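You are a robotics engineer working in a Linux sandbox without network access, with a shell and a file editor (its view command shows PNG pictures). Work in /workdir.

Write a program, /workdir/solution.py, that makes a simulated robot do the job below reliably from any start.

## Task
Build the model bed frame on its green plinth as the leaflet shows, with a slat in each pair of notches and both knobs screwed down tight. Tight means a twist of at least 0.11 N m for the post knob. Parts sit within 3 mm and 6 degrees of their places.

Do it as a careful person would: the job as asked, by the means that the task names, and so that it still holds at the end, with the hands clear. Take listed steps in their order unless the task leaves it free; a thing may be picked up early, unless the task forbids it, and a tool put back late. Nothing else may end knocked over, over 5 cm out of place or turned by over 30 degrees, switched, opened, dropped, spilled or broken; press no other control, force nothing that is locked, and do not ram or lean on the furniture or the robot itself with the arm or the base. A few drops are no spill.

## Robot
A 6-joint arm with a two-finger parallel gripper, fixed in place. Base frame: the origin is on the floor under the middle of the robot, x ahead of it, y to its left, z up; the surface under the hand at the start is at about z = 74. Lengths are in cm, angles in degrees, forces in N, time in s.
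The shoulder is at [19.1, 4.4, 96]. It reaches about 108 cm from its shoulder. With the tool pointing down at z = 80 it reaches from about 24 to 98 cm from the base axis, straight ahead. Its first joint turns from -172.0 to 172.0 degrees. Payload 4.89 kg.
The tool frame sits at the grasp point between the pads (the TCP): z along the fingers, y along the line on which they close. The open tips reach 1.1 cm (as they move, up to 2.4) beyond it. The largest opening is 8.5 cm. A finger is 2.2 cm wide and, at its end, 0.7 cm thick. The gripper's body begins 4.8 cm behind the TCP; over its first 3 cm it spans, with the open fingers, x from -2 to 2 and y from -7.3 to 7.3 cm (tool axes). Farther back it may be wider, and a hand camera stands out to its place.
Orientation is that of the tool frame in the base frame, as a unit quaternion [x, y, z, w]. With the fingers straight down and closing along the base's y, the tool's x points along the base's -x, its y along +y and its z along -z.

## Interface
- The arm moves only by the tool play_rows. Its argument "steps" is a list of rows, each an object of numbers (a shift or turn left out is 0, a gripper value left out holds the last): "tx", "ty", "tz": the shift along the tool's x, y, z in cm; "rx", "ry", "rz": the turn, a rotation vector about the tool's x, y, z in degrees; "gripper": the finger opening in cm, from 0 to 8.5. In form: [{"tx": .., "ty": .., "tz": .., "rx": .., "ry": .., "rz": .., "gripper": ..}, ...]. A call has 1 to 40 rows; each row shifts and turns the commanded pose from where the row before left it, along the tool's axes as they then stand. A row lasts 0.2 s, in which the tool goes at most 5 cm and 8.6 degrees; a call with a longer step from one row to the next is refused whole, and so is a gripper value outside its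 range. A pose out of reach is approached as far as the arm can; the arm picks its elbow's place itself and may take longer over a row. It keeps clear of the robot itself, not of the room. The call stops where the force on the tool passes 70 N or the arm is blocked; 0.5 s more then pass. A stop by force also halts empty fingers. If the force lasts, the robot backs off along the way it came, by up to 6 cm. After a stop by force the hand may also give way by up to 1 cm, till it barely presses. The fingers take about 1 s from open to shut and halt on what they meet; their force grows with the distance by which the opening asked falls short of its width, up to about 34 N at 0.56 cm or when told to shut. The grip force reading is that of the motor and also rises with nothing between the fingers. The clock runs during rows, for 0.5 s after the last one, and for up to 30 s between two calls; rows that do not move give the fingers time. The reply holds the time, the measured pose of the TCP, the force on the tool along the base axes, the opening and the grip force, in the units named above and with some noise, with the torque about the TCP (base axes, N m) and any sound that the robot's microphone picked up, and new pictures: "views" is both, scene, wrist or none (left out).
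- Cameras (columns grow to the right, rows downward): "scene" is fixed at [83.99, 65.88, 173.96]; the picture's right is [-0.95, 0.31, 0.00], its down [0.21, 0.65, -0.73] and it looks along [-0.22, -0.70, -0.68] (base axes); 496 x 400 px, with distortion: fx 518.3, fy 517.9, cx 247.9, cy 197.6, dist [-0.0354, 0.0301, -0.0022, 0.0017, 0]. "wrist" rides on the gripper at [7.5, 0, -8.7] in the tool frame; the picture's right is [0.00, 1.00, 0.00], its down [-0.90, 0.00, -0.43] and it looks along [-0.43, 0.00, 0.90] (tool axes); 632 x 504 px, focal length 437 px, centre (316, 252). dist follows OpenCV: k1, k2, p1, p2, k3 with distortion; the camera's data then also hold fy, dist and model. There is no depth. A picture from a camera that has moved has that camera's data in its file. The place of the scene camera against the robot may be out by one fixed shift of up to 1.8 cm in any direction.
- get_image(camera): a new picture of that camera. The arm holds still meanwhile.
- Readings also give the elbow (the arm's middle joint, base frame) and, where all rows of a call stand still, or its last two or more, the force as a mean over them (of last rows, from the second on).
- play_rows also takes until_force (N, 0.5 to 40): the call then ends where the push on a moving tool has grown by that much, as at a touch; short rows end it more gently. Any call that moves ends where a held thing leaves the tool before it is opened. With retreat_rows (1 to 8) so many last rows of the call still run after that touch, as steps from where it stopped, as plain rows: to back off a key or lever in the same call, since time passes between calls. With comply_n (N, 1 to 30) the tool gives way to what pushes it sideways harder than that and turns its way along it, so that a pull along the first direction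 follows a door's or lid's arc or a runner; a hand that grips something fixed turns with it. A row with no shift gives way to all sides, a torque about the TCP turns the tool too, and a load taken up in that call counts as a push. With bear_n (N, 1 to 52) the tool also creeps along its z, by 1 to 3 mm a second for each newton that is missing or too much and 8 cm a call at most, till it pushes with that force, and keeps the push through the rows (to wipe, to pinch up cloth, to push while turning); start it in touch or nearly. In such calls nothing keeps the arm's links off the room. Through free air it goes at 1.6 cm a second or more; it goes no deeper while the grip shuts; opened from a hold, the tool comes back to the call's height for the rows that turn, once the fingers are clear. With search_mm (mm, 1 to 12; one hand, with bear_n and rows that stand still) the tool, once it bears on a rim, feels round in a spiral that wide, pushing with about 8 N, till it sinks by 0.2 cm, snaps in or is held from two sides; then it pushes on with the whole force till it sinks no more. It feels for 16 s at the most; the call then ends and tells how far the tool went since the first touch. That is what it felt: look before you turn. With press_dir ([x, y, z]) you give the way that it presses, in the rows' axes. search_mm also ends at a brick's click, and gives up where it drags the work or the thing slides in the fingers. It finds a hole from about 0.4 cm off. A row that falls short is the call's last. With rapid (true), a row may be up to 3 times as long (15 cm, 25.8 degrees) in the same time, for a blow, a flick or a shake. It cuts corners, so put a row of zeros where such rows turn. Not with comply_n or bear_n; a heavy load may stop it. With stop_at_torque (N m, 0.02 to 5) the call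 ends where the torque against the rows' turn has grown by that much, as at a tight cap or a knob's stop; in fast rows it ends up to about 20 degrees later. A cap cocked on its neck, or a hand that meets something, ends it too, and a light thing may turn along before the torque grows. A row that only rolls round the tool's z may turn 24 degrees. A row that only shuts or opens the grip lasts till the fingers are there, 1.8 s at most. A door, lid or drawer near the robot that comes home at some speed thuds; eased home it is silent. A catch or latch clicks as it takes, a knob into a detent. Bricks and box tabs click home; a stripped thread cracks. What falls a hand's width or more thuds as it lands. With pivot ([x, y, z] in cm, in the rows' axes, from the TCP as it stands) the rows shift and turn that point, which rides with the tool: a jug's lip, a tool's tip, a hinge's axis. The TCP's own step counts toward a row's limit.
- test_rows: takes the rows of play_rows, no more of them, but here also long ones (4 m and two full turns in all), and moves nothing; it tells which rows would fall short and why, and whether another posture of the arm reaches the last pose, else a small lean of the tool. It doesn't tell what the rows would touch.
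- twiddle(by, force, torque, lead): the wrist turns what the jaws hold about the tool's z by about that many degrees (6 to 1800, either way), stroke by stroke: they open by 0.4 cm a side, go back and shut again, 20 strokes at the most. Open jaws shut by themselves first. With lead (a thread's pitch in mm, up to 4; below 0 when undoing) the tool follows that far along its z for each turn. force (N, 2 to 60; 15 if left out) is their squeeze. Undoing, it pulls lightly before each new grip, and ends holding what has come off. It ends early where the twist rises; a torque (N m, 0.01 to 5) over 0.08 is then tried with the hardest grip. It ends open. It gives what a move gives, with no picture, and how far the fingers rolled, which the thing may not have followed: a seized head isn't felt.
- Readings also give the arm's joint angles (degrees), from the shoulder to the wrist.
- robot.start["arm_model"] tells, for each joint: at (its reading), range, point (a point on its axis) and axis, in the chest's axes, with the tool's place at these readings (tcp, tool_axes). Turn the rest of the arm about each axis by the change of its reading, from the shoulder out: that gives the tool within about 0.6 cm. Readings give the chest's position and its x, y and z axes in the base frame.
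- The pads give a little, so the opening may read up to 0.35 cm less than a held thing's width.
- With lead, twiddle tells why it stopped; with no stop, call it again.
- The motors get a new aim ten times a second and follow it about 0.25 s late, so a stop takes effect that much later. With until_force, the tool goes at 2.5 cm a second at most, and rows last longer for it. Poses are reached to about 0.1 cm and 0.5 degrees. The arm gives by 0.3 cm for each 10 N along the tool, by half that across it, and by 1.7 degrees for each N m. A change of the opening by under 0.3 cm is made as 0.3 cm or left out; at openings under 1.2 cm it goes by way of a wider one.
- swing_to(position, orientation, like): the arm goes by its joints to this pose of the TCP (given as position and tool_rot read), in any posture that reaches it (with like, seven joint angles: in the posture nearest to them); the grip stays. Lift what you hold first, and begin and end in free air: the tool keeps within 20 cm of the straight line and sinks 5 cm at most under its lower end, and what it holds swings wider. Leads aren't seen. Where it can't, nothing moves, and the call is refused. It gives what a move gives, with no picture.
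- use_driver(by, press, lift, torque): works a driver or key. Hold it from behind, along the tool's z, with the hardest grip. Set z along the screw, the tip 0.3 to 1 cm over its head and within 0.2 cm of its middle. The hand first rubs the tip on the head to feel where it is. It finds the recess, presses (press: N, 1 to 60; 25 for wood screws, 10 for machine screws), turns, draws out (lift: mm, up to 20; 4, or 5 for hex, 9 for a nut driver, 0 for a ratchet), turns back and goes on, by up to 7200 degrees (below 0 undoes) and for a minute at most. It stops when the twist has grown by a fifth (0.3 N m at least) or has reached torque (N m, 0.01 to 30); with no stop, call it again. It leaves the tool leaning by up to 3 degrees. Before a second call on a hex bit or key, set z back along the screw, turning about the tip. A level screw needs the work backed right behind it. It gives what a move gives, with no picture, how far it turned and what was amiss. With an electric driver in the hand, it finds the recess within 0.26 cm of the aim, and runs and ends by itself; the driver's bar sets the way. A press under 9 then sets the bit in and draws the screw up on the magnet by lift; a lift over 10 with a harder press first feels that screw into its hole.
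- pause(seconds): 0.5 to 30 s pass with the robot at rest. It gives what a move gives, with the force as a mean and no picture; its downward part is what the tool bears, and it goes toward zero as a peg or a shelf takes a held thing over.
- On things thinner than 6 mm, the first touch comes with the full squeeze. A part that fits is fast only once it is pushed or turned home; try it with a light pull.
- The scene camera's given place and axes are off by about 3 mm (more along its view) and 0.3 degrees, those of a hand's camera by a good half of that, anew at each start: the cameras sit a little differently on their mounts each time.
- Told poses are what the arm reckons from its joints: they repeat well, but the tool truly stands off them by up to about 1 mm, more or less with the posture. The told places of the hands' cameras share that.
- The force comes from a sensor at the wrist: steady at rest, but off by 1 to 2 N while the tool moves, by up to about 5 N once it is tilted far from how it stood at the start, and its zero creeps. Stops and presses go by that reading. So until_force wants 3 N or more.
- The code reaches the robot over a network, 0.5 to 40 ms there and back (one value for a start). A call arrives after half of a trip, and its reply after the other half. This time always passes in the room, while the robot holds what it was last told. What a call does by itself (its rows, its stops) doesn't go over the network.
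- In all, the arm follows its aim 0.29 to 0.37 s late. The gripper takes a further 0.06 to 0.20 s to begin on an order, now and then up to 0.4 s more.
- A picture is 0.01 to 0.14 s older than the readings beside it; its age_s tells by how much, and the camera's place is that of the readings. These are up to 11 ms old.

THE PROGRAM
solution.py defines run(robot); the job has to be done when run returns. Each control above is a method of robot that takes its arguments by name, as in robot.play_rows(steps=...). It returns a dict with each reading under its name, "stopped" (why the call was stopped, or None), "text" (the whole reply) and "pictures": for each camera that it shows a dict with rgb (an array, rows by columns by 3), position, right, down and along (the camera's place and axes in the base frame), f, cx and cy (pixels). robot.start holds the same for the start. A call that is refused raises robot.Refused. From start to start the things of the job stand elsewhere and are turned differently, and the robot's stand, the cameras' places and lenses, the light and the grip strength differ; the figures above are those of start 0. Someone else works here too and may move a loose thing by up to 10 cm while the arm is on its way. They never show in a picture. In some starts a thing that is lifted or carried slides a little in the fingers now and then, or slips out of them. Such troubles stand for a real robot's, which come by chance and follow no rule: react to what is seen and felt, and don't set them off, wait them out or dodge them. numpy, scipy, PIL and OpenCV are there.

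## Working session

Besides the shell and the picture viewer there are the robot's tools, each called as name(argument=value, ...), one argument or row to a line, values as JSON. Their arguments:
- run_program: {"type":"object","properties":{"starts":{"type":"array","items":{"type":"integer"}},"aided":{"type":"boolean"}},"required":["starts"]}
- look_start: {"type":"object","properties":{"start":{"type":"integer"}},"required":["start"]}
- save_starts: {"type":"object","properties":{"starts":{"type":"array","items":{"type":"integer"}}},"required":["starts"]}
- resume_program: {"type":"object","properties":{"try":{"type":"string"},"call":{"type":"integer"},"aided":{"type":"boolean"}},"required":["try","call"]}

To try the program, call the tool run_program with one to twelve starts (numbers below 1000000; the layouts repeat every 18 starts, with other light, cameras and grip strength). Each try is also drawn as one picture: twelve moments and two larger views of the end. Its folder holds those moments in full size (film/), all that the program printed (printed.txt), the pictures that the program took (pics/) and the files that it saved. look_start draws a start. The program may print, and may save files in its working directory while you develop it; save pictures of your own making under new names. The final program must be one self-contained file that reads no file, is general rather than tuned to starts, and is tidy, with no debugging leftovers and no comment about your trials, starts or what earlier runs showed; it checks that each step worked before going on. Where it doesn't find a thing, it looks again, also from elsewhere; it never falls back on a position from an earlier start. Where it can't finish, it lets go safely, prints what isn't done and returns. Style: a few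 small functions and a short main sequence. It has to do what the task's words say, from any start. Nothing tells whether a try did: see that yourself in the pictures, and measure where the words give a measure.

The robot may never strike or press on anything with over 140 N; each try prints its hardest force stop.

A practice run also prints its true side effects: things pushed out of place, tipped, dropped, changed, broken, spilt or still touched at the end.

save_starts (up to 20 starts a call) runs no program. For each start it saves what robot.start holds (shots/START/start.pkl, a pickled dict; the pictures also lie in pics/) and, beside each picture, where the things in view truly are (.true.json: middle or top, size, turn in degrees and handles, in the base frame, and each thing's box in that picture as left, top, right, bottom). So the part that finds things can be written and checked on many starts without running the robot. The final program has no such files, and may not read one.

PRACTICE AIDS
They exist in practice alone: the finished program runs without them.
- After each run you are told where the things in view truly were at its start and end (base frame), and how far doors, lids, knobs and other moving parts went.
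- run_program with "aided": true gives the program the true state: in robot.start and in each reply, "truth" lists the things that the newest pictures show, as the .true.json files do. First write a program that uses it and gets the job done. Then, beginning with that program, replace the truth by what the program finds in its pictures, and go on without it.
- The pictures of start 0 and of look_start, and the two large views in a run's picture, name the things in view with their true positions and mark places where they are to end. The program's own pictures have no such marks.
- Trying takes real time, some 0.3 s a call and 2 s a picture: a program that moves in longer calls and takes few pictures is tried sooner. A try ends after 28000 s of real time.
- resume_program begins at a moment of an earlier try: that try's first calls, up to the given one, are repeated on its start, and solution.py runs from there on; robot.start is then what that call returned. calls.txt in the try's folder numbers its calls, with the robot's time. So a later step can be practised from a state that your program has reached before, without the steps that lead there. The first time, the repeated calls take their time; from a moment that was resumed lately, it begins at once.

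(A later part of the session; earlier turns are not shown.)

View /workdir/tmp/m0.png

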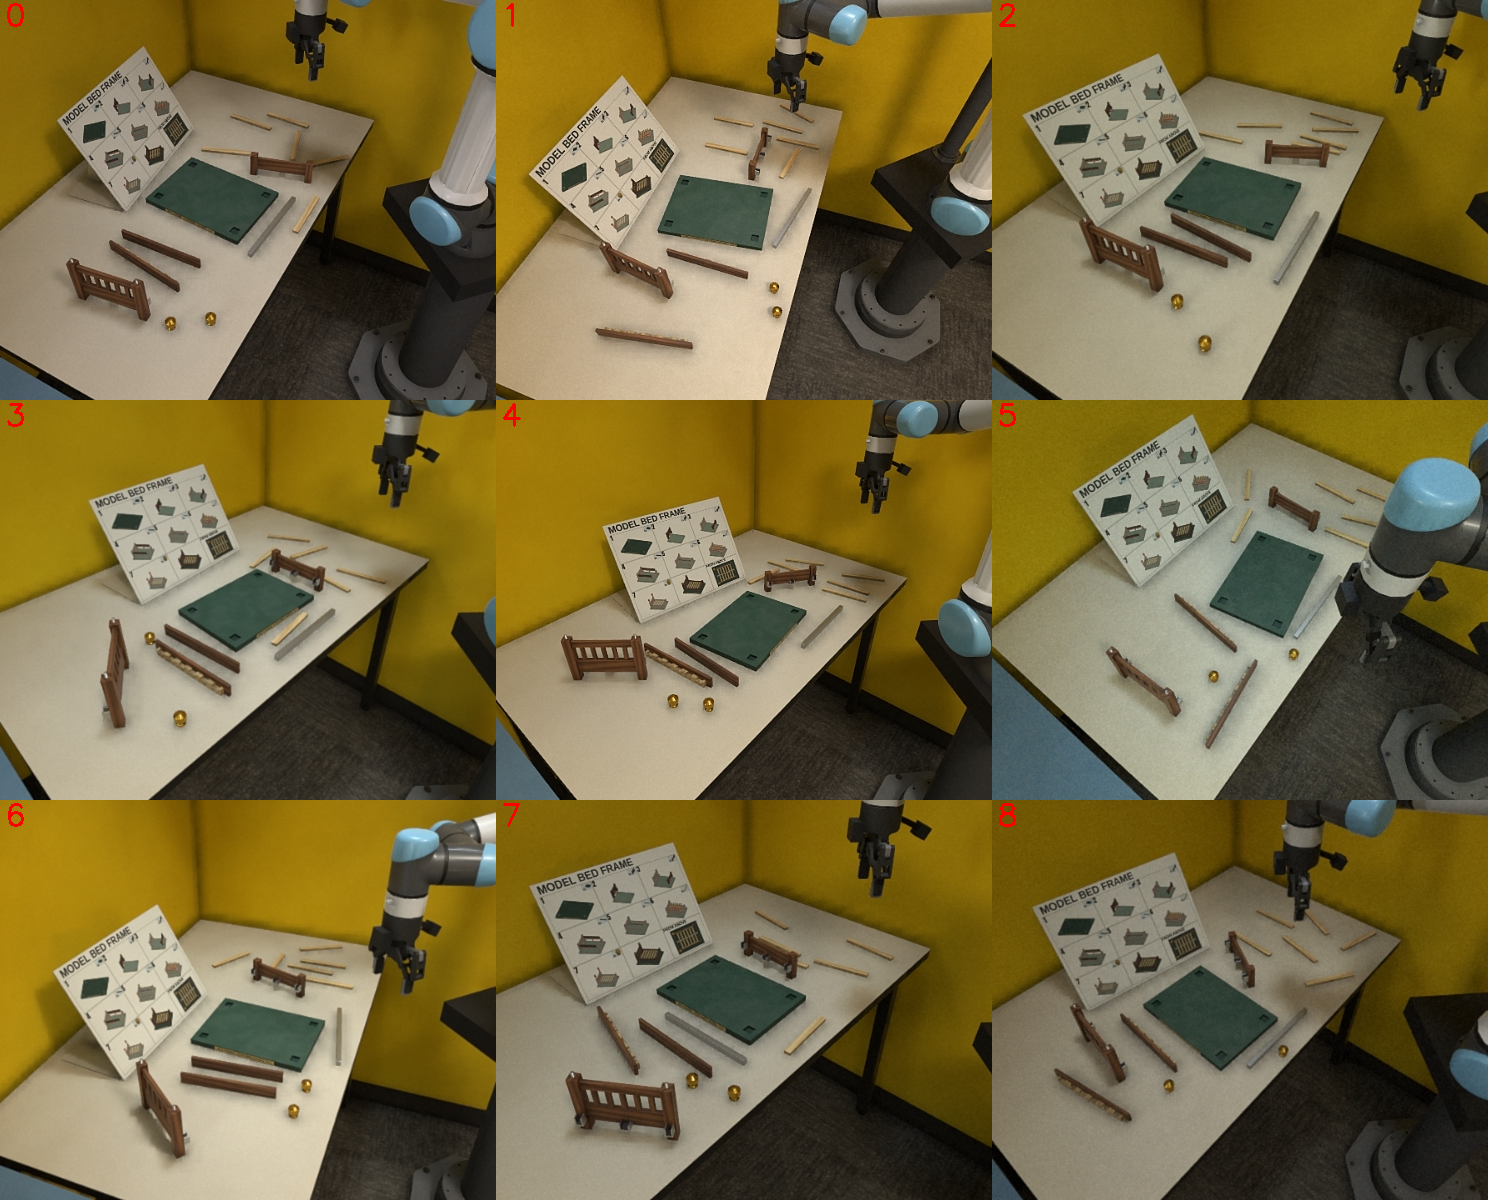

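View /workdir/tmp/m1.png

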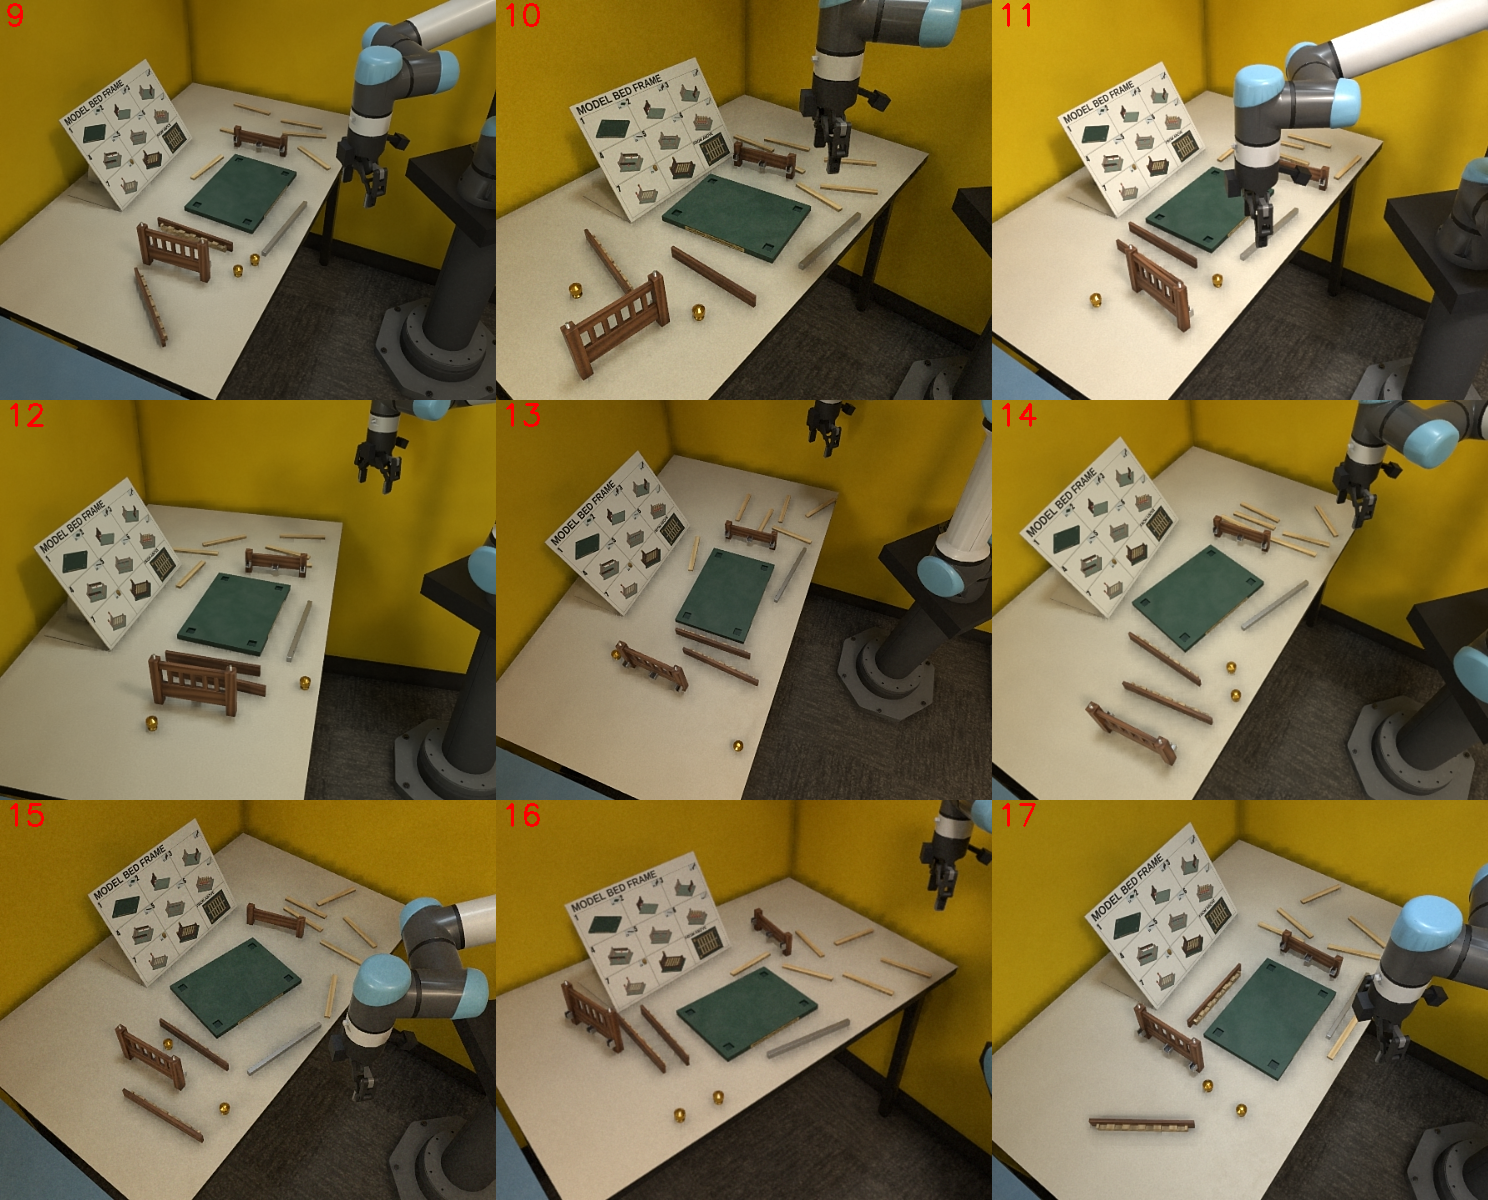

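```bash
cd /workdir; cat > tmp/leaf.py <<'E'
import pickle, numpy as np, cv2
s=pickle.load(open('shots/0/start.pkl','rb'))
p=s['pictures']['scene']
def ray(p,u,v):
    return p['right']*(u-p['cx'])/p['f']+p['down']*(v-p['cy'])/p['f']+p['along']
def hit(p,u,v,z):
    r=ray(p,u,v); return p['position']+r*(z-p['position'][2])/r[2]
for uv in [(125,211),(196,137),(190,70),(374,120),(210,400),(0,215)]:
    print(uv,hit(p,*uv,74))
cv2.imwrite('tmp/a.png',cv2.resize(p['rgb'][30:230,40:220,::-1],None,fx=5,fy=5,interpolation=cv2.INTER_CUBIC))
E
python3 tmp/leaf.py
```

```text
(125, 211) [ 84.98794135 -41.20964145  74.        ]
(196, 137) [ 58.33471499 -68.41591383  74.        ]
(190, 70) [  50.32419605 -111.06096885   74.        ]
(374, 120) [ -0.94080994 -59.37937208  74.        ]
(210, 400) [76.47555102 17.93197704 74.        ]
(0, 215) [117.65715093 -50.10276372  74.        ]
```

View /workdir/tmp/a.png

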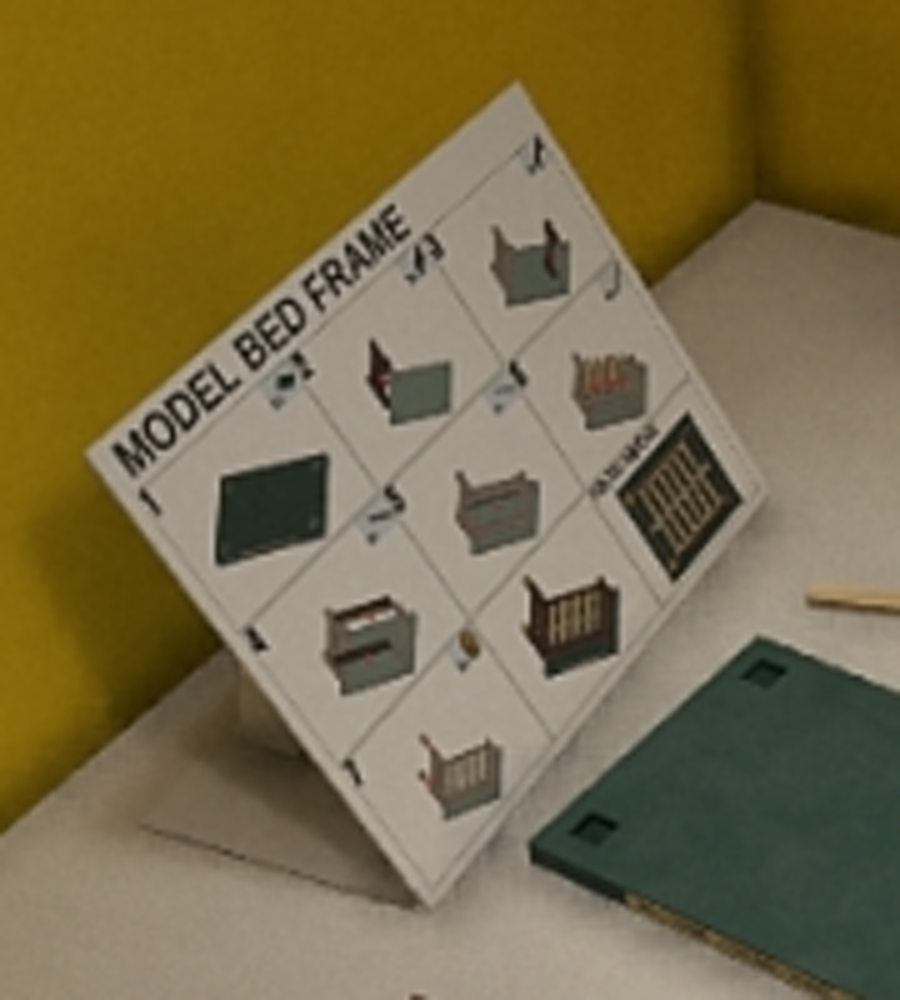

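```bash
cd /workdir; cat >> tmp/leaf.py <<'E'
for b,t in [((125,211),(57,121)),((193,128),(143,47))]:
    B=hit(p,*b,74); r=ray(p,*t); d=np.array([.714,-.70,0])
    x=np.linalg.solve(np.c_[r,-d,-np.array([0,0,1.])],B-p['position'])
    print(B,x,p['position']+r*x[0])
E
python3 tmp/leaf.py
cat > solution.py <<'E'
import numpy as np, cv2, pickle
from scipy.spatial.transform import Rotation as Rot

CAM_T = np.array([7.5, 0, -8.7])
CAM_R = np.array([[0, 1, 0], [-0.9022, 0, -0.4313], [-0.4313, 0, 0.9022]]).T

class Arm:
    def __init__(s, robot):
        s.r = robot; s.take(robot.start); s.n=0; s.log=[]
    def take(s, o):
        s.o = o; s.p = np.array(o['position'], float); s.R = Rot.from_quat(o['tool_rot']).as_matrix()
        return o
    def rows(s, p, R, step=4.5, turn=8):
        rv = Rot.from_matrix(s.R.T @ R).as_rotvec(degrees=True)
        d = np.array(p) - s.p
        n = max(1, int(np.ceil(max(np.linalg.norm(d) / step, np.linalg.norm(rv) / turn))))
        out = []
        for i in range(n):
            Ri = s.R @ Rot.from_rotvec(rv * i / n, degrees=True).as_matrix()
            t = Ri.T @ d / n
            out.append(dict(zip(('tx', 'ty', 'tz', 'rx', 'ry', 'rz'), map(float, [*t, *(rv / n)]))))
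        return out
    def go(s, p, R, **k):
        o = s.take(s.r.play_rows(steps=s.rows(p, R), **k))
        print('go', np.round(p, 2), 'err', np.round(s.p - p, 2), np.round(Rot.from_matrix(s.R.T @ R).as_rotvec(degrees=True), 2), o['stopped'], o['joint angles'], o['time'])
        return o
    def look(s, target, along, dist, down):
        along = np.array(along, float); along /= np.linalg.norm(along)
        down = np.array(down, float); down -= along * (down @ along); down /= np.linalg.norm(down)
        Rc = np.c_[np.cross(down, along), down, along]
        R = Rc @ CAM_R.T
        p = np.array(target) - along * dist - R @ CAM_T
        return p, R

def down(yaw):
    return Rot.from_euler('z', yaw, degrees=True).as_matrix() @ np.diag([-1., 1, -1])

def run(robot):
    a = Arm(robot)
    pics=[]
    def snap():
        o=a.take(robot.get_image(camera='wrist')); pics.append(o); 
    d=np.array([.714,-.70,0]); e=np.array([.70,.714,0])
    B=np.array([72,-54,74.])
    up=np.array([.714*.55,-.70*.55,.83])
    n=d*.83-np.array([0,0,.55])
    a.go([45,-30,112],down(-45))
    # camera on the far side of the hand
    a.go([45,-30,112],down(-135))
    a.go([45,-30,112],down(-225))
    p,R=a.look(B+up*15,n,42,-up); print(p,R)
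    print(robot.test_rows(steps=a.rows(p,R))['text'])
    a.go(p,R); snap()
    print(a.o['text'])
    for sx in (-11,0,11):
      for h in (22,14,8):
        p,R=a.look(B+up*h+e*sx,n+np.array([0,0,-.3]),24,-up)
        a.go(p,R); snap()
    pickle.dump(pics,open('pics.pkl','wb'))
E
```

```text
(125, 211) [ 84.98794135 -41.20964145  74.        ]
(196, 137) [ 58.33471499 -68.41591383  74.        ]
(190, 70) [  50.32419605 -111.06096885   74.        ]
(374, 120) [ -0.94080994 -59.37937208  74.        ]
(210, 400) [76.47555102 17.93197704 74.        ]
(0, 215) [117.65715093 -50.10276372  74.        ]
[ 84.98794135 -41.20964145  74.        ] [130.85251514  16.11051418  24.7728719 ] [ 96.49084848 -52.48700138  98.7728719 ]
[ 58.09832604 -73.56486309  74.        ] [158.95961306  15.71872174  25.20846755] [ 69.32149336 -84.56796831  99.20846755]
```

```bash
cd /workdir; python3 - <<'E'
s=open('solution.py').read()
i=s.index('    d=np.array([.714')
s=s[:i]+'''    d=np.array([.714,-.70,0]); e=np.array([.70,.714,0])
    B=np.array([71.5,-56,74.])
    up=np.array([.714*.54,-.70*.54,.84])
    n=d*.84-np.array([0,0,.54])
    a.go([45,-30,112],down(-45))
    p,R=a.look(B+up*19,n,45,up); print(p,R)
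    print(robot.test_rows(steps=a.rows(p,R))['text'])
    a.go(p,R); snap()
    print(a.o['text'])
    for h,sxs in ((25,(-13,0,13)),(17,(13,0,-13)),(9,(-13,0,13))):
      for sx in sxs:
        p,R=a.look(B+up*h+e*sx,n+np.array([0,0,-.15]),20,up)
        a.go(p,R); snap()
    a.go([45,-30,112],down(-45))
    pickle.dump(pics,open('pics.pkl','wb'))
'''
open('solution.py','w').write(s)
E
```

```text
(no output)
```

run_program(
  starts=[0],
  aided=true,
)

```text
start 0: the program crashed; ended at 4 s after 4 calls; force stops 0; side effects: none; picture: runs/003_start0/film.png
truly, at the start (base frame, cm): model plinth middle [60.9, -37.0, 74.9], turned -49.0 degrees; model headboard middle [91.2, -9.8, 80.8], turned -128.0 degrees; model footboard middle [39.0, -41.1, 77.6], turned -121.0 degrees; side rail middle [78.0, -22.6, 75.5], turned 137.0 degrees; side rail middle [82.9, -18.3, 75.5], turned 126.0 degrees; center beam middle [48.4, -22.1, 74.8], turned -139.0 degrees; bed slat middle [23.8, -42.6, 74.4], turned 92.0 degrees; bed slat middle [27.2, -66.6, 74.4], turned -138.0 degrees; bed slat middle [38.3, -23.6, 74.4], turned -45.0 degrees; bed slat middle [51.6, -56.6, 74.4], turned 63.0 degrees; bed slat middle [39.3, -69.2, 74.4], turned -138.0 degrees; bed slat middle [29.8, -53.1, 74.4], turned -30.0 degrees; post knob middle [71.5, 1.5, 75.4], turned 132.0 degrees; post knob middle [80.2, 0.0, 75.4], turned -129.0 degrees
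truly, at the end (base frame, cm): model plinth middle [60.9, -37.0, 74.9], turned -49.0 degrees; model headboard middle [91.2, -9.8, 80.8], turned -128.0 degrees; model footboard middle [39.0, -41.1, 77.6], turned -121.0 degrees; side rail middle [78.0, -22.6, 75.5], turned 137.0 degrees; side rail middle [82.9, -18.3, 75.5], turned 126.0 degrees; center beam middle [48.4, -22.1, 74.8], turned -139.0 degrees; bed slat middle [23.8, -42.6, 74.4], turned 92.0 degrees; bed slat middle [27.2, -66.6, 74.4], turned -138.0 degrees; bed slat middle [38.3, -23.6, 74.4], turned -45.0 degrees; bed slat middle [51.6, -56.6, 74.4], turned 63.0 degrees; bed slat middle [39.3, -69.2, 74.4], turned -138.0 degrees; bed slat middle [29.8, -53.1, 74.4], turned -30.0 degrees; post knob middle [71.5, 1.5, 75.4], turned 132.0 degrees; post knob middle [80.2, 0.0, 75.4], turned -129.0 degrees; bed frame leaflet middle [78.8, -61.2, 87.3], turned -129.0 degrees
go [ 45 -30 112] err [0.04 0.05 0.  ] [-0.26 -0.02 -0.18] None [-53.1, -2.4, 0.0, 95.7, 93.4, 90.3, -8.0] 1.9
[ 59.61808972 -44.35106835 110.83711389] [[-0.60745903  0.70007141  0.37534739]
 [ 0.59554807  0.71407284 -0.36798763]
 [-0.525643    0.         -0.85069617]]
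every row is in reach
go [ 59.62 -44.35 110.84] err [ 0.04  0.02 -0.05] [ 0.43 -0.4   0.13] None [-52.2, 12.7, 0.0, 93.9, 137.6, 85.5, -6.8] 3.5
Traceback (most recent call last):
  File "solution.py", line 50, in run
    a.go(p,R); snap()
               ~~~~^^
  File "solution.py", line 42, in snap
    o=a.take(robot.get_image(camera='wrist')); pics.append(o);
  File "solution.py", line 11, in take
    s.o = o; s.p = np.array(o['position'], float); s.R = Rot.from_quat(o['tool_rot']).as_matrix()
                            ~^^^^^^^^^^^^
KeyError: 'position'
```

```bash
cd /workdir; sed -i "s/o=a.take(robot.get_image(camera='wrist')); pics.append(o);/o=robot.get_image(camera='wrist'); pics.append((a.o,o)); print(o.keys(), o['text'])/" solution.py
```

```text
(no output)
```

run_program(
  starts=[0],
  aided=true,
)

```text
start 0: the program ran to its end; ended at 23 s after 23 calls; force stops 0; side effects: none; picture: runs/004_start0/film.png
truly, at the start (base frame, cm): model plinth middle [60.9, -37.0, 74.9], turned -49.0 degrees; model headboard middle [91.2, -9.8, 80.8], turned -128.0 degrees; model footboard middle [39.0, -41.1, 77.6], turned -121.0 degrees; side rail middle [78.0, -22.6, 75.5], turned 137.0 degrees; side rail middle [82.9, -18.3, 75.5], turned 126.0 degrees; center beam middle [48.4, -22.1, 74.8], turned -139.0 degrees; bed slat middle [23.8, -42.6, 74.4], turned 92.0 degrees; bed slat middle [27.2, -66.6, 74.4], turned -138.0 degrees; bed slat middle [38.3, -23.6, 74.4], turned -45.0 degrees; bed slat middle [51.6, -56.6, 74.4], turned 63.0 degrees; bed slat middle [39.3, -69.2, 74.4], turned -138.0 degrees; bed slat middle [29.8, -53.1, 74.4], turned -30.0 degrees; post knob middle [71.5, 1.5, 75.4], turned 132.0 degrees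; post knob middle [80.2, 0.0, 75.4], turned -129.0 degrees
truly, at the end (base frame, cm): model plinth middle [60.9, -37.0, 74.9], turned -49.0 degrees; model headboard middle [91.2, -9.8, 80.8], turned -128.0 degrees; model footboard middle [39.0, -41.1, 77.6], turned -121.0 degrees; side rail middle [78.0, -22.6, 75.5], turned 137.0 degrees; side rail middle [82.9, -18.3, 75.5], turned 126.0 degrees; center beam middle [48.4, -22.1, 74.8], turned -139.0 degrees; bed slat middle [23.8, -42.6, 74.4], turned 92.0 degrees; bed slat middle [27.2, -66.6, 74.4], turned -138.0 degrees; bed slat middle [38.3, -23.6, 74.4], turned -45.0 degrees; bed slat middle [51.6, -56.6, 74.4], turned 63.0 degrees; bed slat middle [39.3, -69.2, 74.4], turned -138.0 degrees; bed slat middle [29.8, -53.1, 74.4], turned -30.0 degrees; post knob middle [71.5, 1.5, 75.4], turned 132.0 degrees; post knob middle [80.2, 0.0, 75.4], turned -129.0 degrees
[-0.525643    0.         -0.85069617]]
every row is in reach
go [ 59.62 -44.35 110.84] err [0.1  0.   0.04] [-0.08 -0.12 -0.25] None [-52.0, 12.7, 0.0, 93.8, 137.8, 86.1, -6.2] 3.6
dict_keys(['stopped', 'text', 'taken', 'truth', 'pictures']) taken
time: 3.6
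position: [59.72, -44.35, 110.88]
tool_rot: [0.366, 0.89, -0.103, 0.252]
wrist_force: [-0.1, -1.0, -1.4]
ft_torque: [-0.02, -0.15, 0.04]
grip_width: 8.52
finger_force: 0.0
joint angles: [-52.0, 12.7, 0.0, 93.8, 137.8, 86.1, -6.2]
elbow: [12.3, -6.91, 137.51]
joints allow a turn about the tool's z of: [180.0, -160.0]
chest position: [0.01, 0.0, 95.99]
chest axes: [[1.0, 0.0, 0.0], [0.0, 1.0, 0.0], [0.0, 0.0, 1.0]]
go [ 68.49 -71.25 102.99] err [0.13 0.03 0.07] [0.04 0.29 0.23] None [-58.4, 55.8, 0.0, 32.8, 113.2, 84.0, -12.8] 6.5
dict_keys(['stopped', 'text', 'taken', 'truth', 'pictures']) taken
go [ 77.59 -61.97 102.99] err [-0.12 -0.07  0.04] [ 0.35 -0.38 -0.01] None [-49.7, 55.9, 0.0, 32.6, 113.0, 87.4, -4.9] 8.9
dict_keys(['stopped', 'text', 'taken', 'truth', 'pictures']) taken
go [ 86.69 -52.68 102.99] err [ 0.1   0.02 -0.08] [-0.2   0.13  0.02] None [-40.6, 61.4, 0.0, 22.4, 108.9, 91.8, 3.4] 11.2
dict_keys(['stopped', 'text', 'taken', 'truth', 'pictures']) taken
go [ 83.6  -49.66  96.27] err [-0.05  0.09  0.05] [-0.22  0.38  0.03] None [-40.5, 52.0, 0.0, 50.2, 127.5, 91.8, 3.5] 12.2
dict_keys(['stopped', 'text', 'taken', 'truth', 'pictures']) taken
go [ 74.5  -58.94  96.27] err [ 0.04 -0.09 -0.12] [ 0.32 -0.36 -0.16] None [-49.9, 49.2, 0.0, 55.3, 129.1, 87.4, -4.9] 13.6
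dict_keys(['stopped', 'text', 'taken', 'truth', 'pictures']) taken
go [ 65.4  -68.22  96.27] err [ 0.02  0.01 -0.02] [-0.02  0.18  0.14] None [-59.1, 48.9, 0.0, 55.8, 129.2, 83.9, -13.4] 15.0
dict_keys(['stopped', 'text', 'taken', 'truth', 'pictures']) taken
go [ 62.32 -65.2   89.55] err [ 0.02 -0.04  0.08] [-0.05 -0.09 -0.07] None [-60.0, 46.5, 0.0, 70.5, 141.0, 83.5, -14.1] 16.3
dict_keys(['stopped', 'text', 'taken', 'truth', 'pictures']) taken
go [ 71.42 -55.92  89.55] err [-0.13 -0.06 -0.09] [ 0.07 -0.38 -0.1 ] None [-50.3, 46.4, 0.0, 70.9, 142.0, 87.5, -5.3] 18.4
dict_keys(['stopped', 'text', 'taken', 'truth', 'pictures']) taken
go [ 80.52 -46.64  89.55] err [ 0.    0.06 -0.03] [-0.22  0.38  0.03] None [-40.2, 49.1, 0.0, 66.1, 140.5, 92.0, 3.8] 19.6
dict_keys(['stopped', 'text', 'taken', 'truth', 'pictures']) taken
go [ 45 -30 112] err [ 0.03 -0.05 -0.02] [ 0.11 -0.04 -0.03] None [-53.4, -2.3, 0.0, 95.6, 93.2, 89.9, -8.5] 23.4
```

```bash
cd /workdir; ls -R runs/004_start0; cat runs/004_start0/calls.txt | head; python3 - <<'E'
import pickle,cv2,numpy as np
P=pickle.load(open('runs/004_start0/pics.pkl','rb'))
ims=[o['pictures']['wrist']['rgb'][::-1,::-1,::-1] for a,o in P]
cv2.imwrite('tmp/a.png',cv2.resize(ims[0],None,fx=2,fy=2,interpolation=cv2.INTER_CUBIC))
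m=np.vstack([np.hstack([ims[3],ims[2],ims[1]]),np.hstack(ims[4:7]),np.hstack([ims[9],ims[8],ims[7]])])
cv2.imwrite('tmp/b.png',m)
print(P[0][1]['truth'])
E
```

```text
runs/004_start0:
calls.txt
film
film.png
pics
pics.pkl
printed.txt
solution.py

runs/004_start0/film:
00_0s.png
01_0s.png
02_7s.png
03_7s.png
04_7s.png
05_12s.png
06_12s.png
07_18s.png
08_18s.png
09_18s.png
10_23s.png
11_23s.png

runs/004_start0/pics:
000_scene.json
000_scene.png
000_wrist.json
000_wrist.png
004_wrist.json
004_wrist.png
007_wrist.json
007_wrist.png
009_wrist.json
009_wrist.png
011_wrist.json
011_wrist.png
014_wrist.json
014_wrist.png
016_wrist.json
016_wrist.png
018_wrist.json
018_wrist.png
020_wrist.json
020_wrist.png
023_wrist.json
023_wrist.png
025_wrist.json
025_wrist.png
1 2.0 s play_rows
2 2.0 s test_rows
3 3.6 s play_rows
4 3.6 s get_image
5 6.5 s play_rows
6 6.6 s get_image
7 8.9 s play_rows
8 8.9 s get_image
9 11.2 s play_rows
10 11.2 s get_image
[{'name': 'model plinth', 'centre': [60.9, -37.0, 74.9], 'size': [30.0, 21.6, 1.8], 'yaw': -49.0, 'tilt': 0, 'foot_top_z': [74.0, 75.8]}, {'name': 'model headboard', 'centre': [91.2, -9.8, 80.8], 'size': [3.4, 18.0, 13.6], 'yaw': -128.0, 'tilt': 0, 'foot_top_z': [74.0, 87.6]}, {'name': 'model footboard', 'centre': [39.0, -41.1, 77.6], 'size': [3.4, 18.0, 7.2], 'yaw': -121.0, 'tilt': 0, 'foot_top_z': [74.0, 81.2]}, {'name': 'side rail', 'centre': [78.0, -22.6, 75.5], 'size': [22.8, 1.7, 3.0], 'yaw': 137.0, 'tilt': 0, 'foot_top_z': [74.0, 77.0]}, {'name': 'side rail', 'centre': [82.9, -18.3, 75.5], 'size': [22.8, 1.7, 3.0], 'yaw': 126.0, 'tilt': 0, 'foot_top_z': [74.0, 77.0]}, {'name': 'center beam', 'centre': [48.4, -22.1, 74.8], 'size': [24.0, 1.2, 1.6], 'yaw': -139.0, 'tilt': 0, 'foot_top_z': [74.0, 75.6]}, {'name': 'bed slat', 'centre':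 [23.8, -42.6, 74.4], 'size': [1.6, 15.0, 0.9], 'yaw': 92.0, 'tilt': 0, 'foot_top_z': [74.0, 74.9]}, {'name': 'bed slat', 'centre': [27.2, -66.6, 74.4], 'size': [1.6, 15.0, 0.9], 'yaw': -138.0, 'tilt': 0, 'foot_top_z': [74.0, 74.9]}, {'name': 'bed slat', 'centre': [38.3, -23.6, 74.4], 'size': [1.6, 15.0, 0.9], 'yaw': -45.0, 'tilt': 0, 'foot_top_z': [74.0, 74.9]}, {'name': 'bed slat', 'centre': [51.6, -56.6, 74.4], 'size': [1.6, 15.0, 0.9], 'yaw': 63.0, 'tilt': 0, 'foot_top_z': [74.0, 74.9]}, {'name': 'bed slat', 'centre': [39.3, -69.2, 74.4], 'size': [1.6, 15.0, 0.9], 'yaw': -138.0, 'tilt': 0, 'foot_top_z': [74.0, 74.9]}, {'name': 'bed slat', 'centre': [29.8, -53.1, 74.4], 'size': [1.6, 15.0, 0.9], 'yaw': -30.0, 'tilt': 0, 'foot_top_z': [74.0, 74.9]}, {'name': 'post knob', 'centre': [71.5, 1.5, 75.4], 'size': [2.5, 2.5, 2.9], 'yaw': 132.0, 'tilt': 0, 'foot_top_z': [74.0, 76.9]}, {'name': 'post knob', 'centre': [80.2, 0.0, 75.4], 'size': [2.5, 2.5, 2.9], 'yaw': -129.0, 'tilt': 0, 'foot_top_z': [74.0, 76.9]}, {'name': 'bed frame leaflet', 'centre': [78.8, -61.2, 87.3], 'size': [42.0, 19.3, 26.5], 'yaw': -129.0, 'tilt': 0, 'foot_top_z': [74.0, 100.5]}]
```

View /workdir/tmp/b.png

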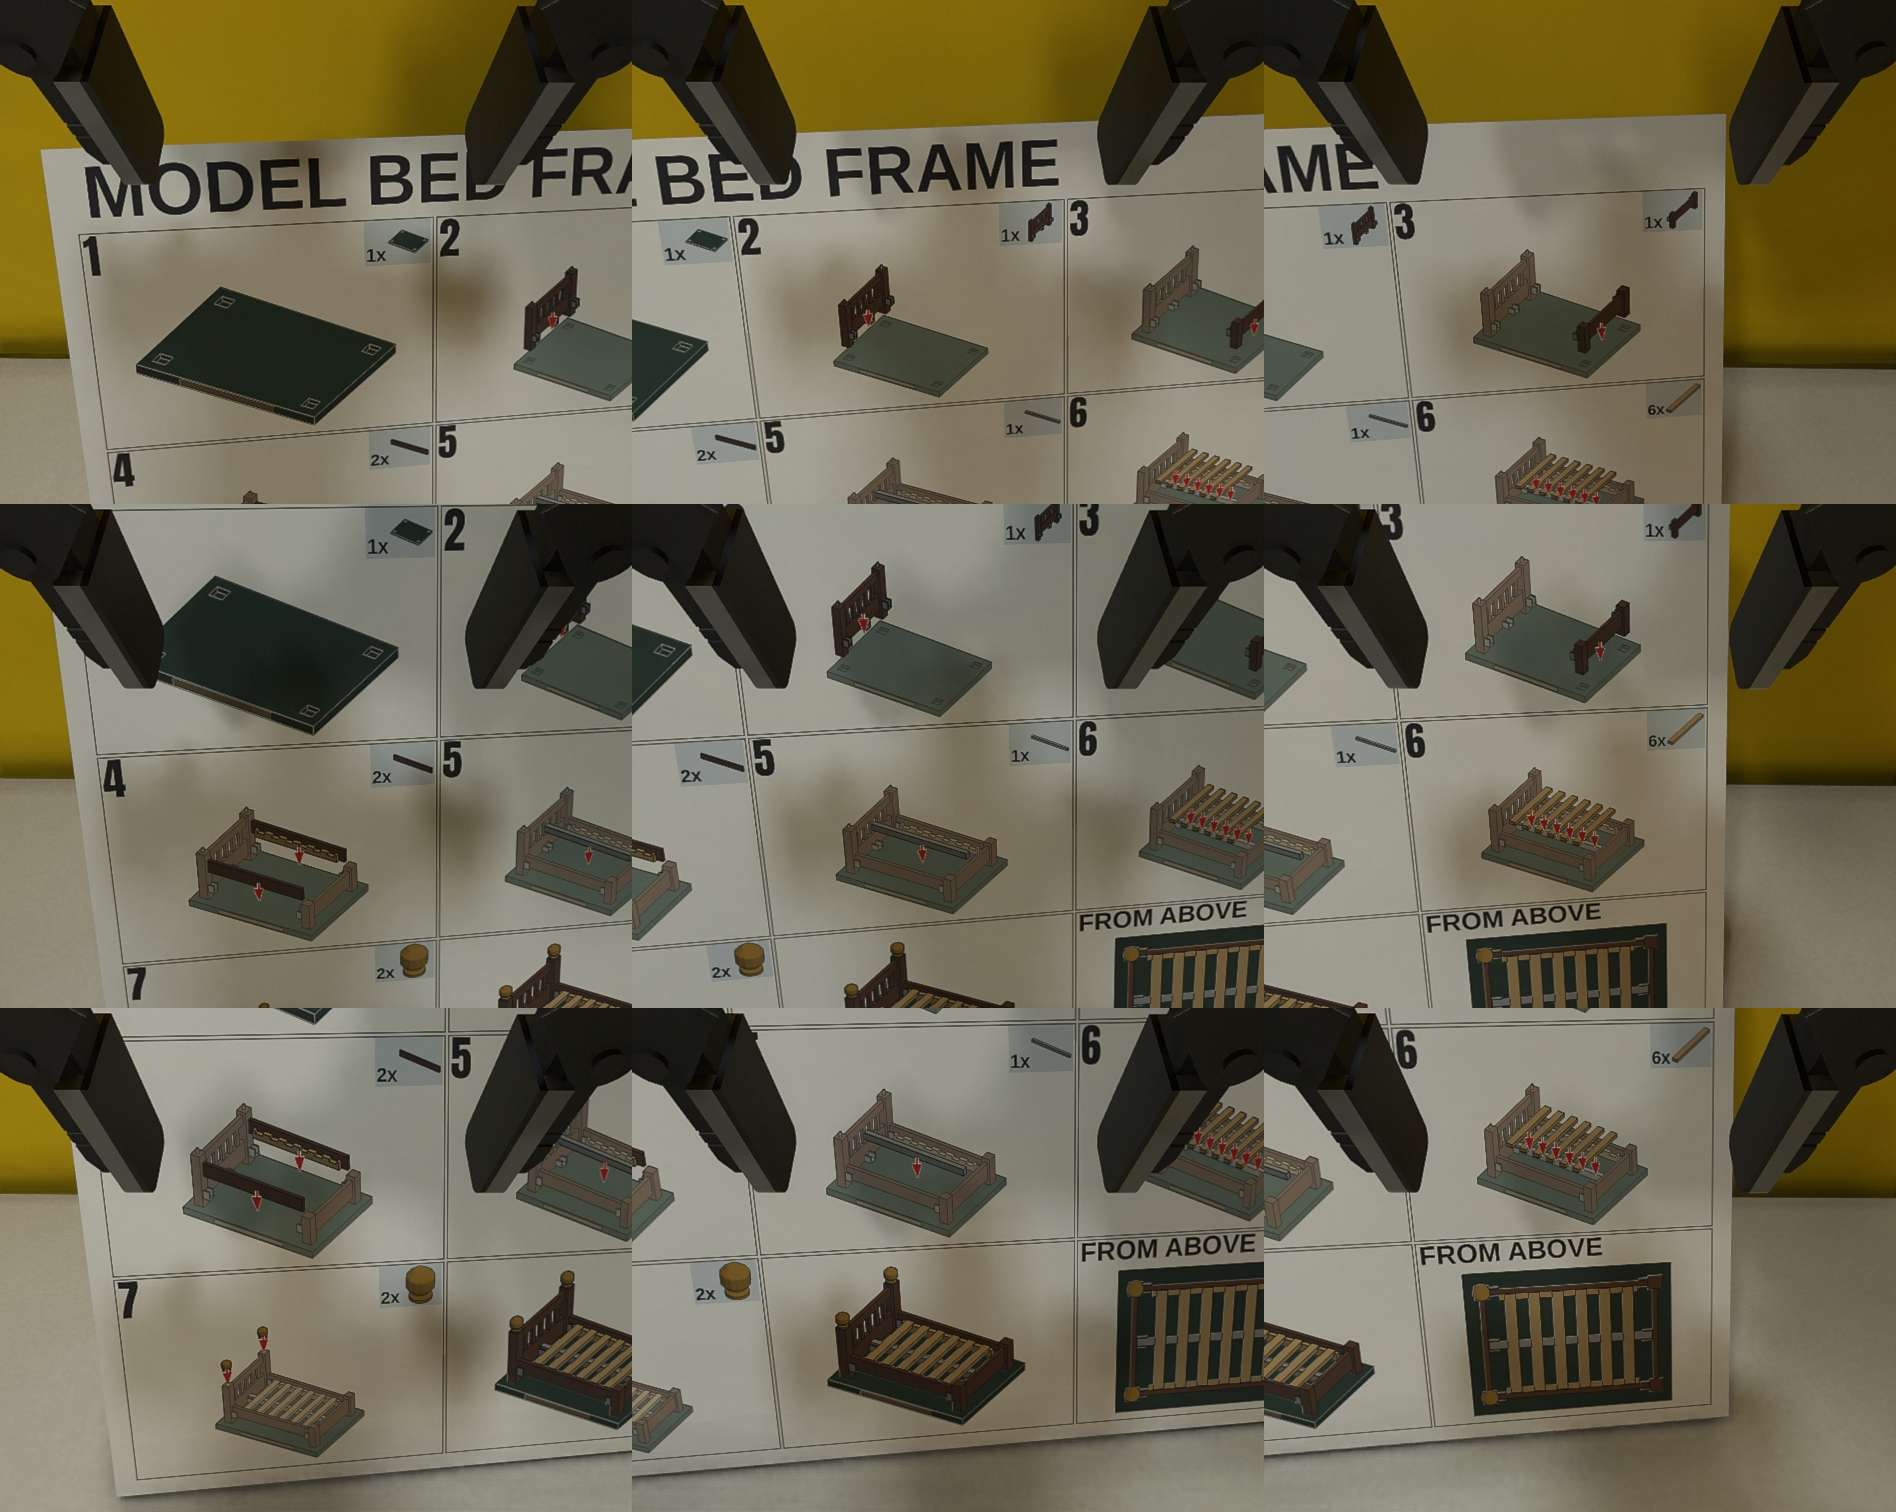

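View /workdir/runs/004_start0/film.png

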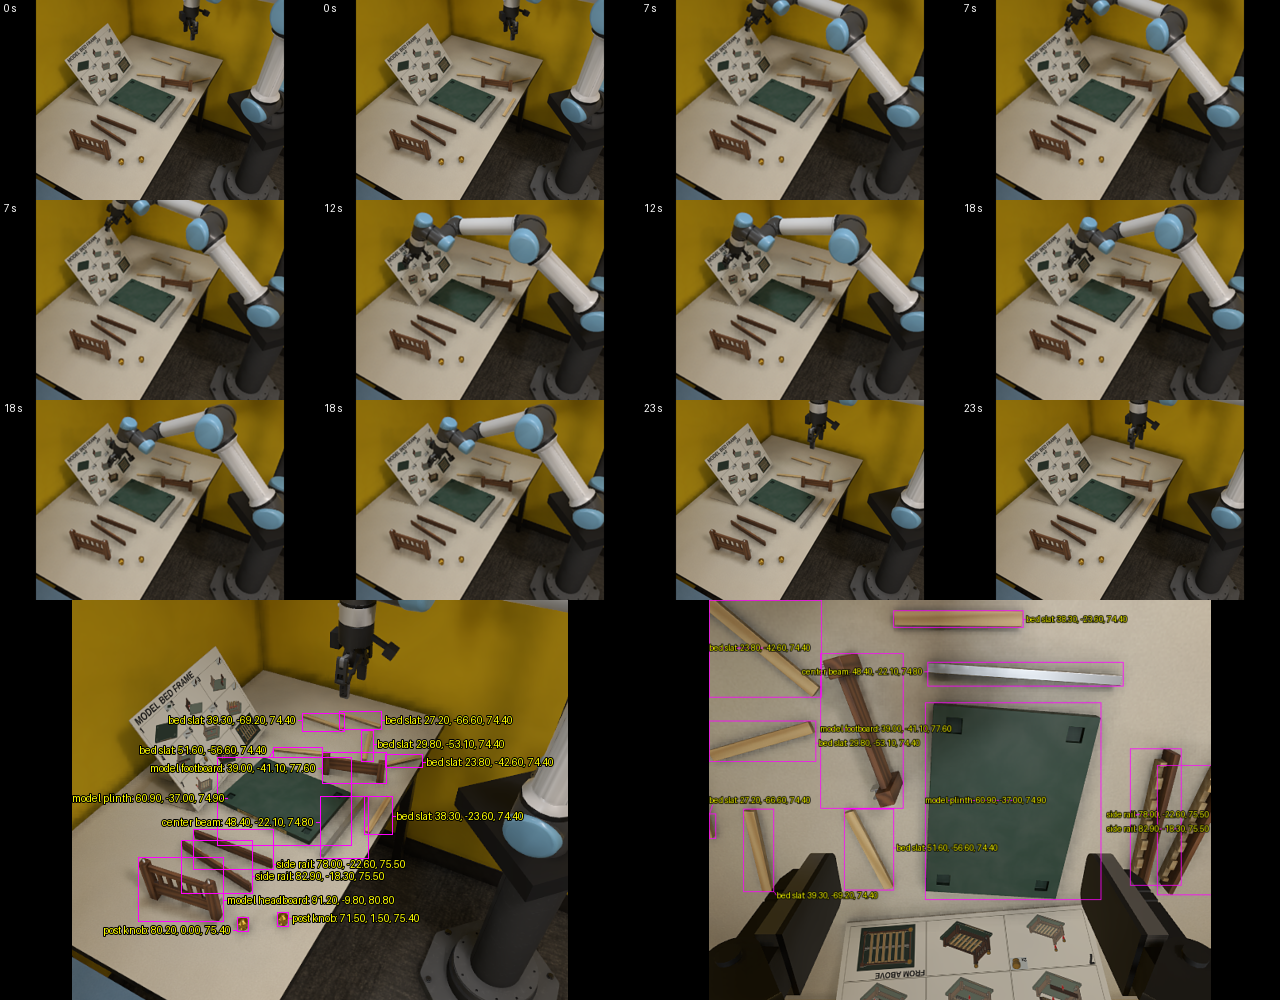

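```bash
cd /workdir; python3 - <<'E'
s=open('solution.py').read()
i=s.index('def run(robot)')
s=s[:i]+'''def run(robot):
    a = Arm(robot)
    pics=[]
    T=robot.start['truth']
    def snap(tag):
        o=robot.get_image(camera='wrist'); pics.append((tag,a.o,o))
    def view(tag,c,az,el,dist):
        h=np.array([np.cos(np.radians(az)),np.sin(np.radians(az)),0])
        al=h*np.cos(np.radians(el))-np.array([0,0,np.sin(np.radians(el))])
        upv=h*np.sin(np.radians(el))+np.array([0,0,np.cos(np.radians(el))])
        p,R=a.look(c,al,dist,upv)
        a.go(np.r_[a.p[:2],max(a.p[2],96)],a.R)
        a.go(np.r_[p[:2],max(p[2],96)],R)
        a.go(p,R); snap(tag)
    def get(n,i=0):
        t=[x for x in T if n in x['name']][i]; return np.array(t['centre']),t['yaw']
    a.go([55,-25,106],down(-45))
    c,y=get('head')
    view('head',c,y+180,45,26)
    view('head',c,y+180,90,26)
    view('head',c+[0,0,3],y+90,70,26)
    ey=np.array([-np.sin(np.radians(y)),np.cos(np.radians(y)),0])
    view('head',c+ey*8+[0,0,5],y+180,55,17)
    view('head',c+ey*8+[0,0,-4],y+180,45,18)
    view('head',c+[0,0,-4],y+180,45,18)
    view('head',c+ey*8+[0,0,-4],y+140,55,18)
    c,y=get('knob')
    view('knob',c,0,90,16)
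    view('knob',c,0,40,17)
    c,y=get('rail',1)
    view('rail',c,y-90,90,22)
    view('rail',c,y-90,50,22)
    view('rail',c,y-180,60,24)
    c,y=get('beam')
    view('beam',c,y+90,90,22)
    view('beam',c,y+90,45,22)
    c,y=get('plinth')
    view('plinth',c,y+90,90,32)
    view('plinth',c,y,50,28)
    c,y=get('foot')
    view('foot',c,y+180,50,22)
    view('foot',c,y+180,90,22)
    view('foot',c,y+90,70,22)
    c,y=get('slat',2)
    view('slat',c,y,90,18)
    view('slat',c,y,50,18)
    a.go([45,-30,112],down(-45))
    pickle.dump(pics,open('pics.pkl','wb'))
'''
s=s.replace("print('go'","if o['stopped'] or np.linalg.norm(s.p-p)>.3: print('go'")
open('solution.py','w').write(s)
E
```

```text
(no output)
```

run_program(
  starts=[11],
  aided=true,
)

```text
start 11: the program ran to its end; ended at 94 s after 86 calls; force stops 0; side effects: none; picture: runs/005_start11/film.png
truly, at the start (base frame, cm): model plinth middle [60.7, -34.8, 74.9], turned -136.0 degrees; model headboard middle [77.3, -2.5, 80.8], turned -146.0 degrees; model footboard middle [34.8, -41.4, 77.6], turned 53.0 degrees; side rail middle [75.3, -21.6, 75.5], turned 130.0 degrees; side rail middle [79.0, -14.9, 75.5], turned 128.0 degrees; center beam middle [47.9, -20.6, 74.8], turned -141.0 degrees; bed slat middle [23.6, -63.2, 74.4], turned -132.0 degrees; bed slat middle [17.0, -45.6, 74.4], turned -50.0 degrees; bed slat middle [33.6, -55.0, 74.4], turned 45.0 degrees; bed slat middle [49.3, -62.9, 74.4], turned 134.0 degrees; bed slat middle [32.6, -63.7, 74.4], turned 52.0 degrees; post knob middle [91.5, -6.0, 75.4], turned -97.0 degrees; post knob middle [64.3, -6.3, 75.4], turned 118.0 degrees
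truly, at the end (base frame, cm): model plinth middle [60.7, -34.8, 74.9], turned -136.0 degrees; model headboard middle [71.6, -5.4, 76.4], turned -11.0 degrees; model footboard middle [34.8, -41.4, 77.6], turned 53.0 degrees; side rail middle [75.3, -21.6, 75.5], turned 130.0 degrees; side rail middle [78.8, -15.0, 75.5], turned 129.0 degrees; center beam middle [47.9, -20.6, 74.8], turned -141.0 degrees; bed slat middle [23.6, -63.2, 74.4], turned -132.0 degrees; bed slat middle [17.0, -45.6, 74.4], turned -50.0 degrees; bed slat middle [33.6, -55.0, 74.4], turned 45.0 degrees; bed slat middle [45.2, -53.9, 74.4], turned 172.0 degrees; bed slat middle [49.3, -62.9, 74.4], turned 134.0 degrees; bed slat middle [32.6, -63.7, 74.4], turned 52.0 degrees; post knob middle [91.5, -6.0, 75.4], turned -97.0 degrees; post knob middle [64.3, -6.3, 75.4], turned 118.0 degrees
go [80.28 -8.98 84.19] err [0.13 0.3  2.19] [ 2.36  0.42 -0.06] None [-18.4, 38.5, 0.0, 83.4, 131.1, 85.6, -12.1] 31.4
go [80.41 -8.68 96.  ] err [-0.03  0.08 -2.22] [-2.42 -0.45  0.2 ] None [-17.5, 33.8, 0.0, 79.1, 122.2, 88.2, -11.4] 32.7
go [94.51 -6.   96.  ] err [-5.34 -1.01 -0.78] [ 0.28 13.37 -2.29] None [-13.2, 70.4, 0.0, 3.7, 62.3, 92.8, -10.7] 34.4
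go [94.51 -6.   80.32] err [-5.23 -0.93 13.87] [ 0.37 12.81 -2.15] None [-13.2, 71.3, 0.0, 3.4, 62.3, 92.8, -10.6] 35.2
go [89.28 -6.93 96.  ] err [-0.19  0.05 -0.96] [ 0.    0.11 -0.  ] None [-13.2, 71.8, 0.0, 1.2, 60.7, 92.8, -10.7] 36.1
go [ 35.73 -52.87  96.  ] err [-0.27  7.6  -0.05] [-18.79  10.71  66.51] None [-70.1, 6.3, 0.0, 115.3, 132.9, 92.6, 175.4] 89.1
go [ 35.73 -52.87  81.32] err [-0.29  7.52 14.54] [-18.79  10.71  66.51] None [-70.2, 6.5, 0.0, 115.3, 133.0, 92.6, 175.3] 90.0
go [ 32.09 -56.51  96.  ] err [ 3.22 11.06  0.03] [  5.13 -24.31  69.41] None [-70.3, 6.3, 0.0, 115.1, 132.8, 92.6, 175.2] 91.8
go [ 32.09 -56.51  81.64] err [ 3.06 10.87 14.26] [  5.14 -23.9   68.84] None [-70.6, 6.6, 0.0, 114.8, 132.3, 92.4, 175.4] 92.7
go [ 45 -30 112] err [ -9.88 -15.57 -15.97] [-14.44  -6.6  157.92] None [-70.9, 6.3, 0.0, 115.1, 132.5, 91.9, 175.2] 93.5
```

```bash
cd /workdir; python3 - <<'E'
import pickle,cv2,numpy as np
P=pickle.load(open('runs/005_start11/pics.pkl','rb'))
ims=[o['pictures']['wrist']['rgb'][::-1,::-1,::-1].copy() for t,a,o in P]
for i,im in enumerate(ims): cv2.putText(im,str(i),(5,495),0,1,(0,0,255),2)
print(len(ims))
cv2.imwrite('tmp/a.png',np.vstack([np.hstack(ims[r*3:r*3+3]) for r in range(3)]))
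cv2.imwrite('tmp/b.png',np.vstack([np.hstack(ims[9+r*3:9+r*3+3]) for r in range(3)]))
E
```

```text
21
```

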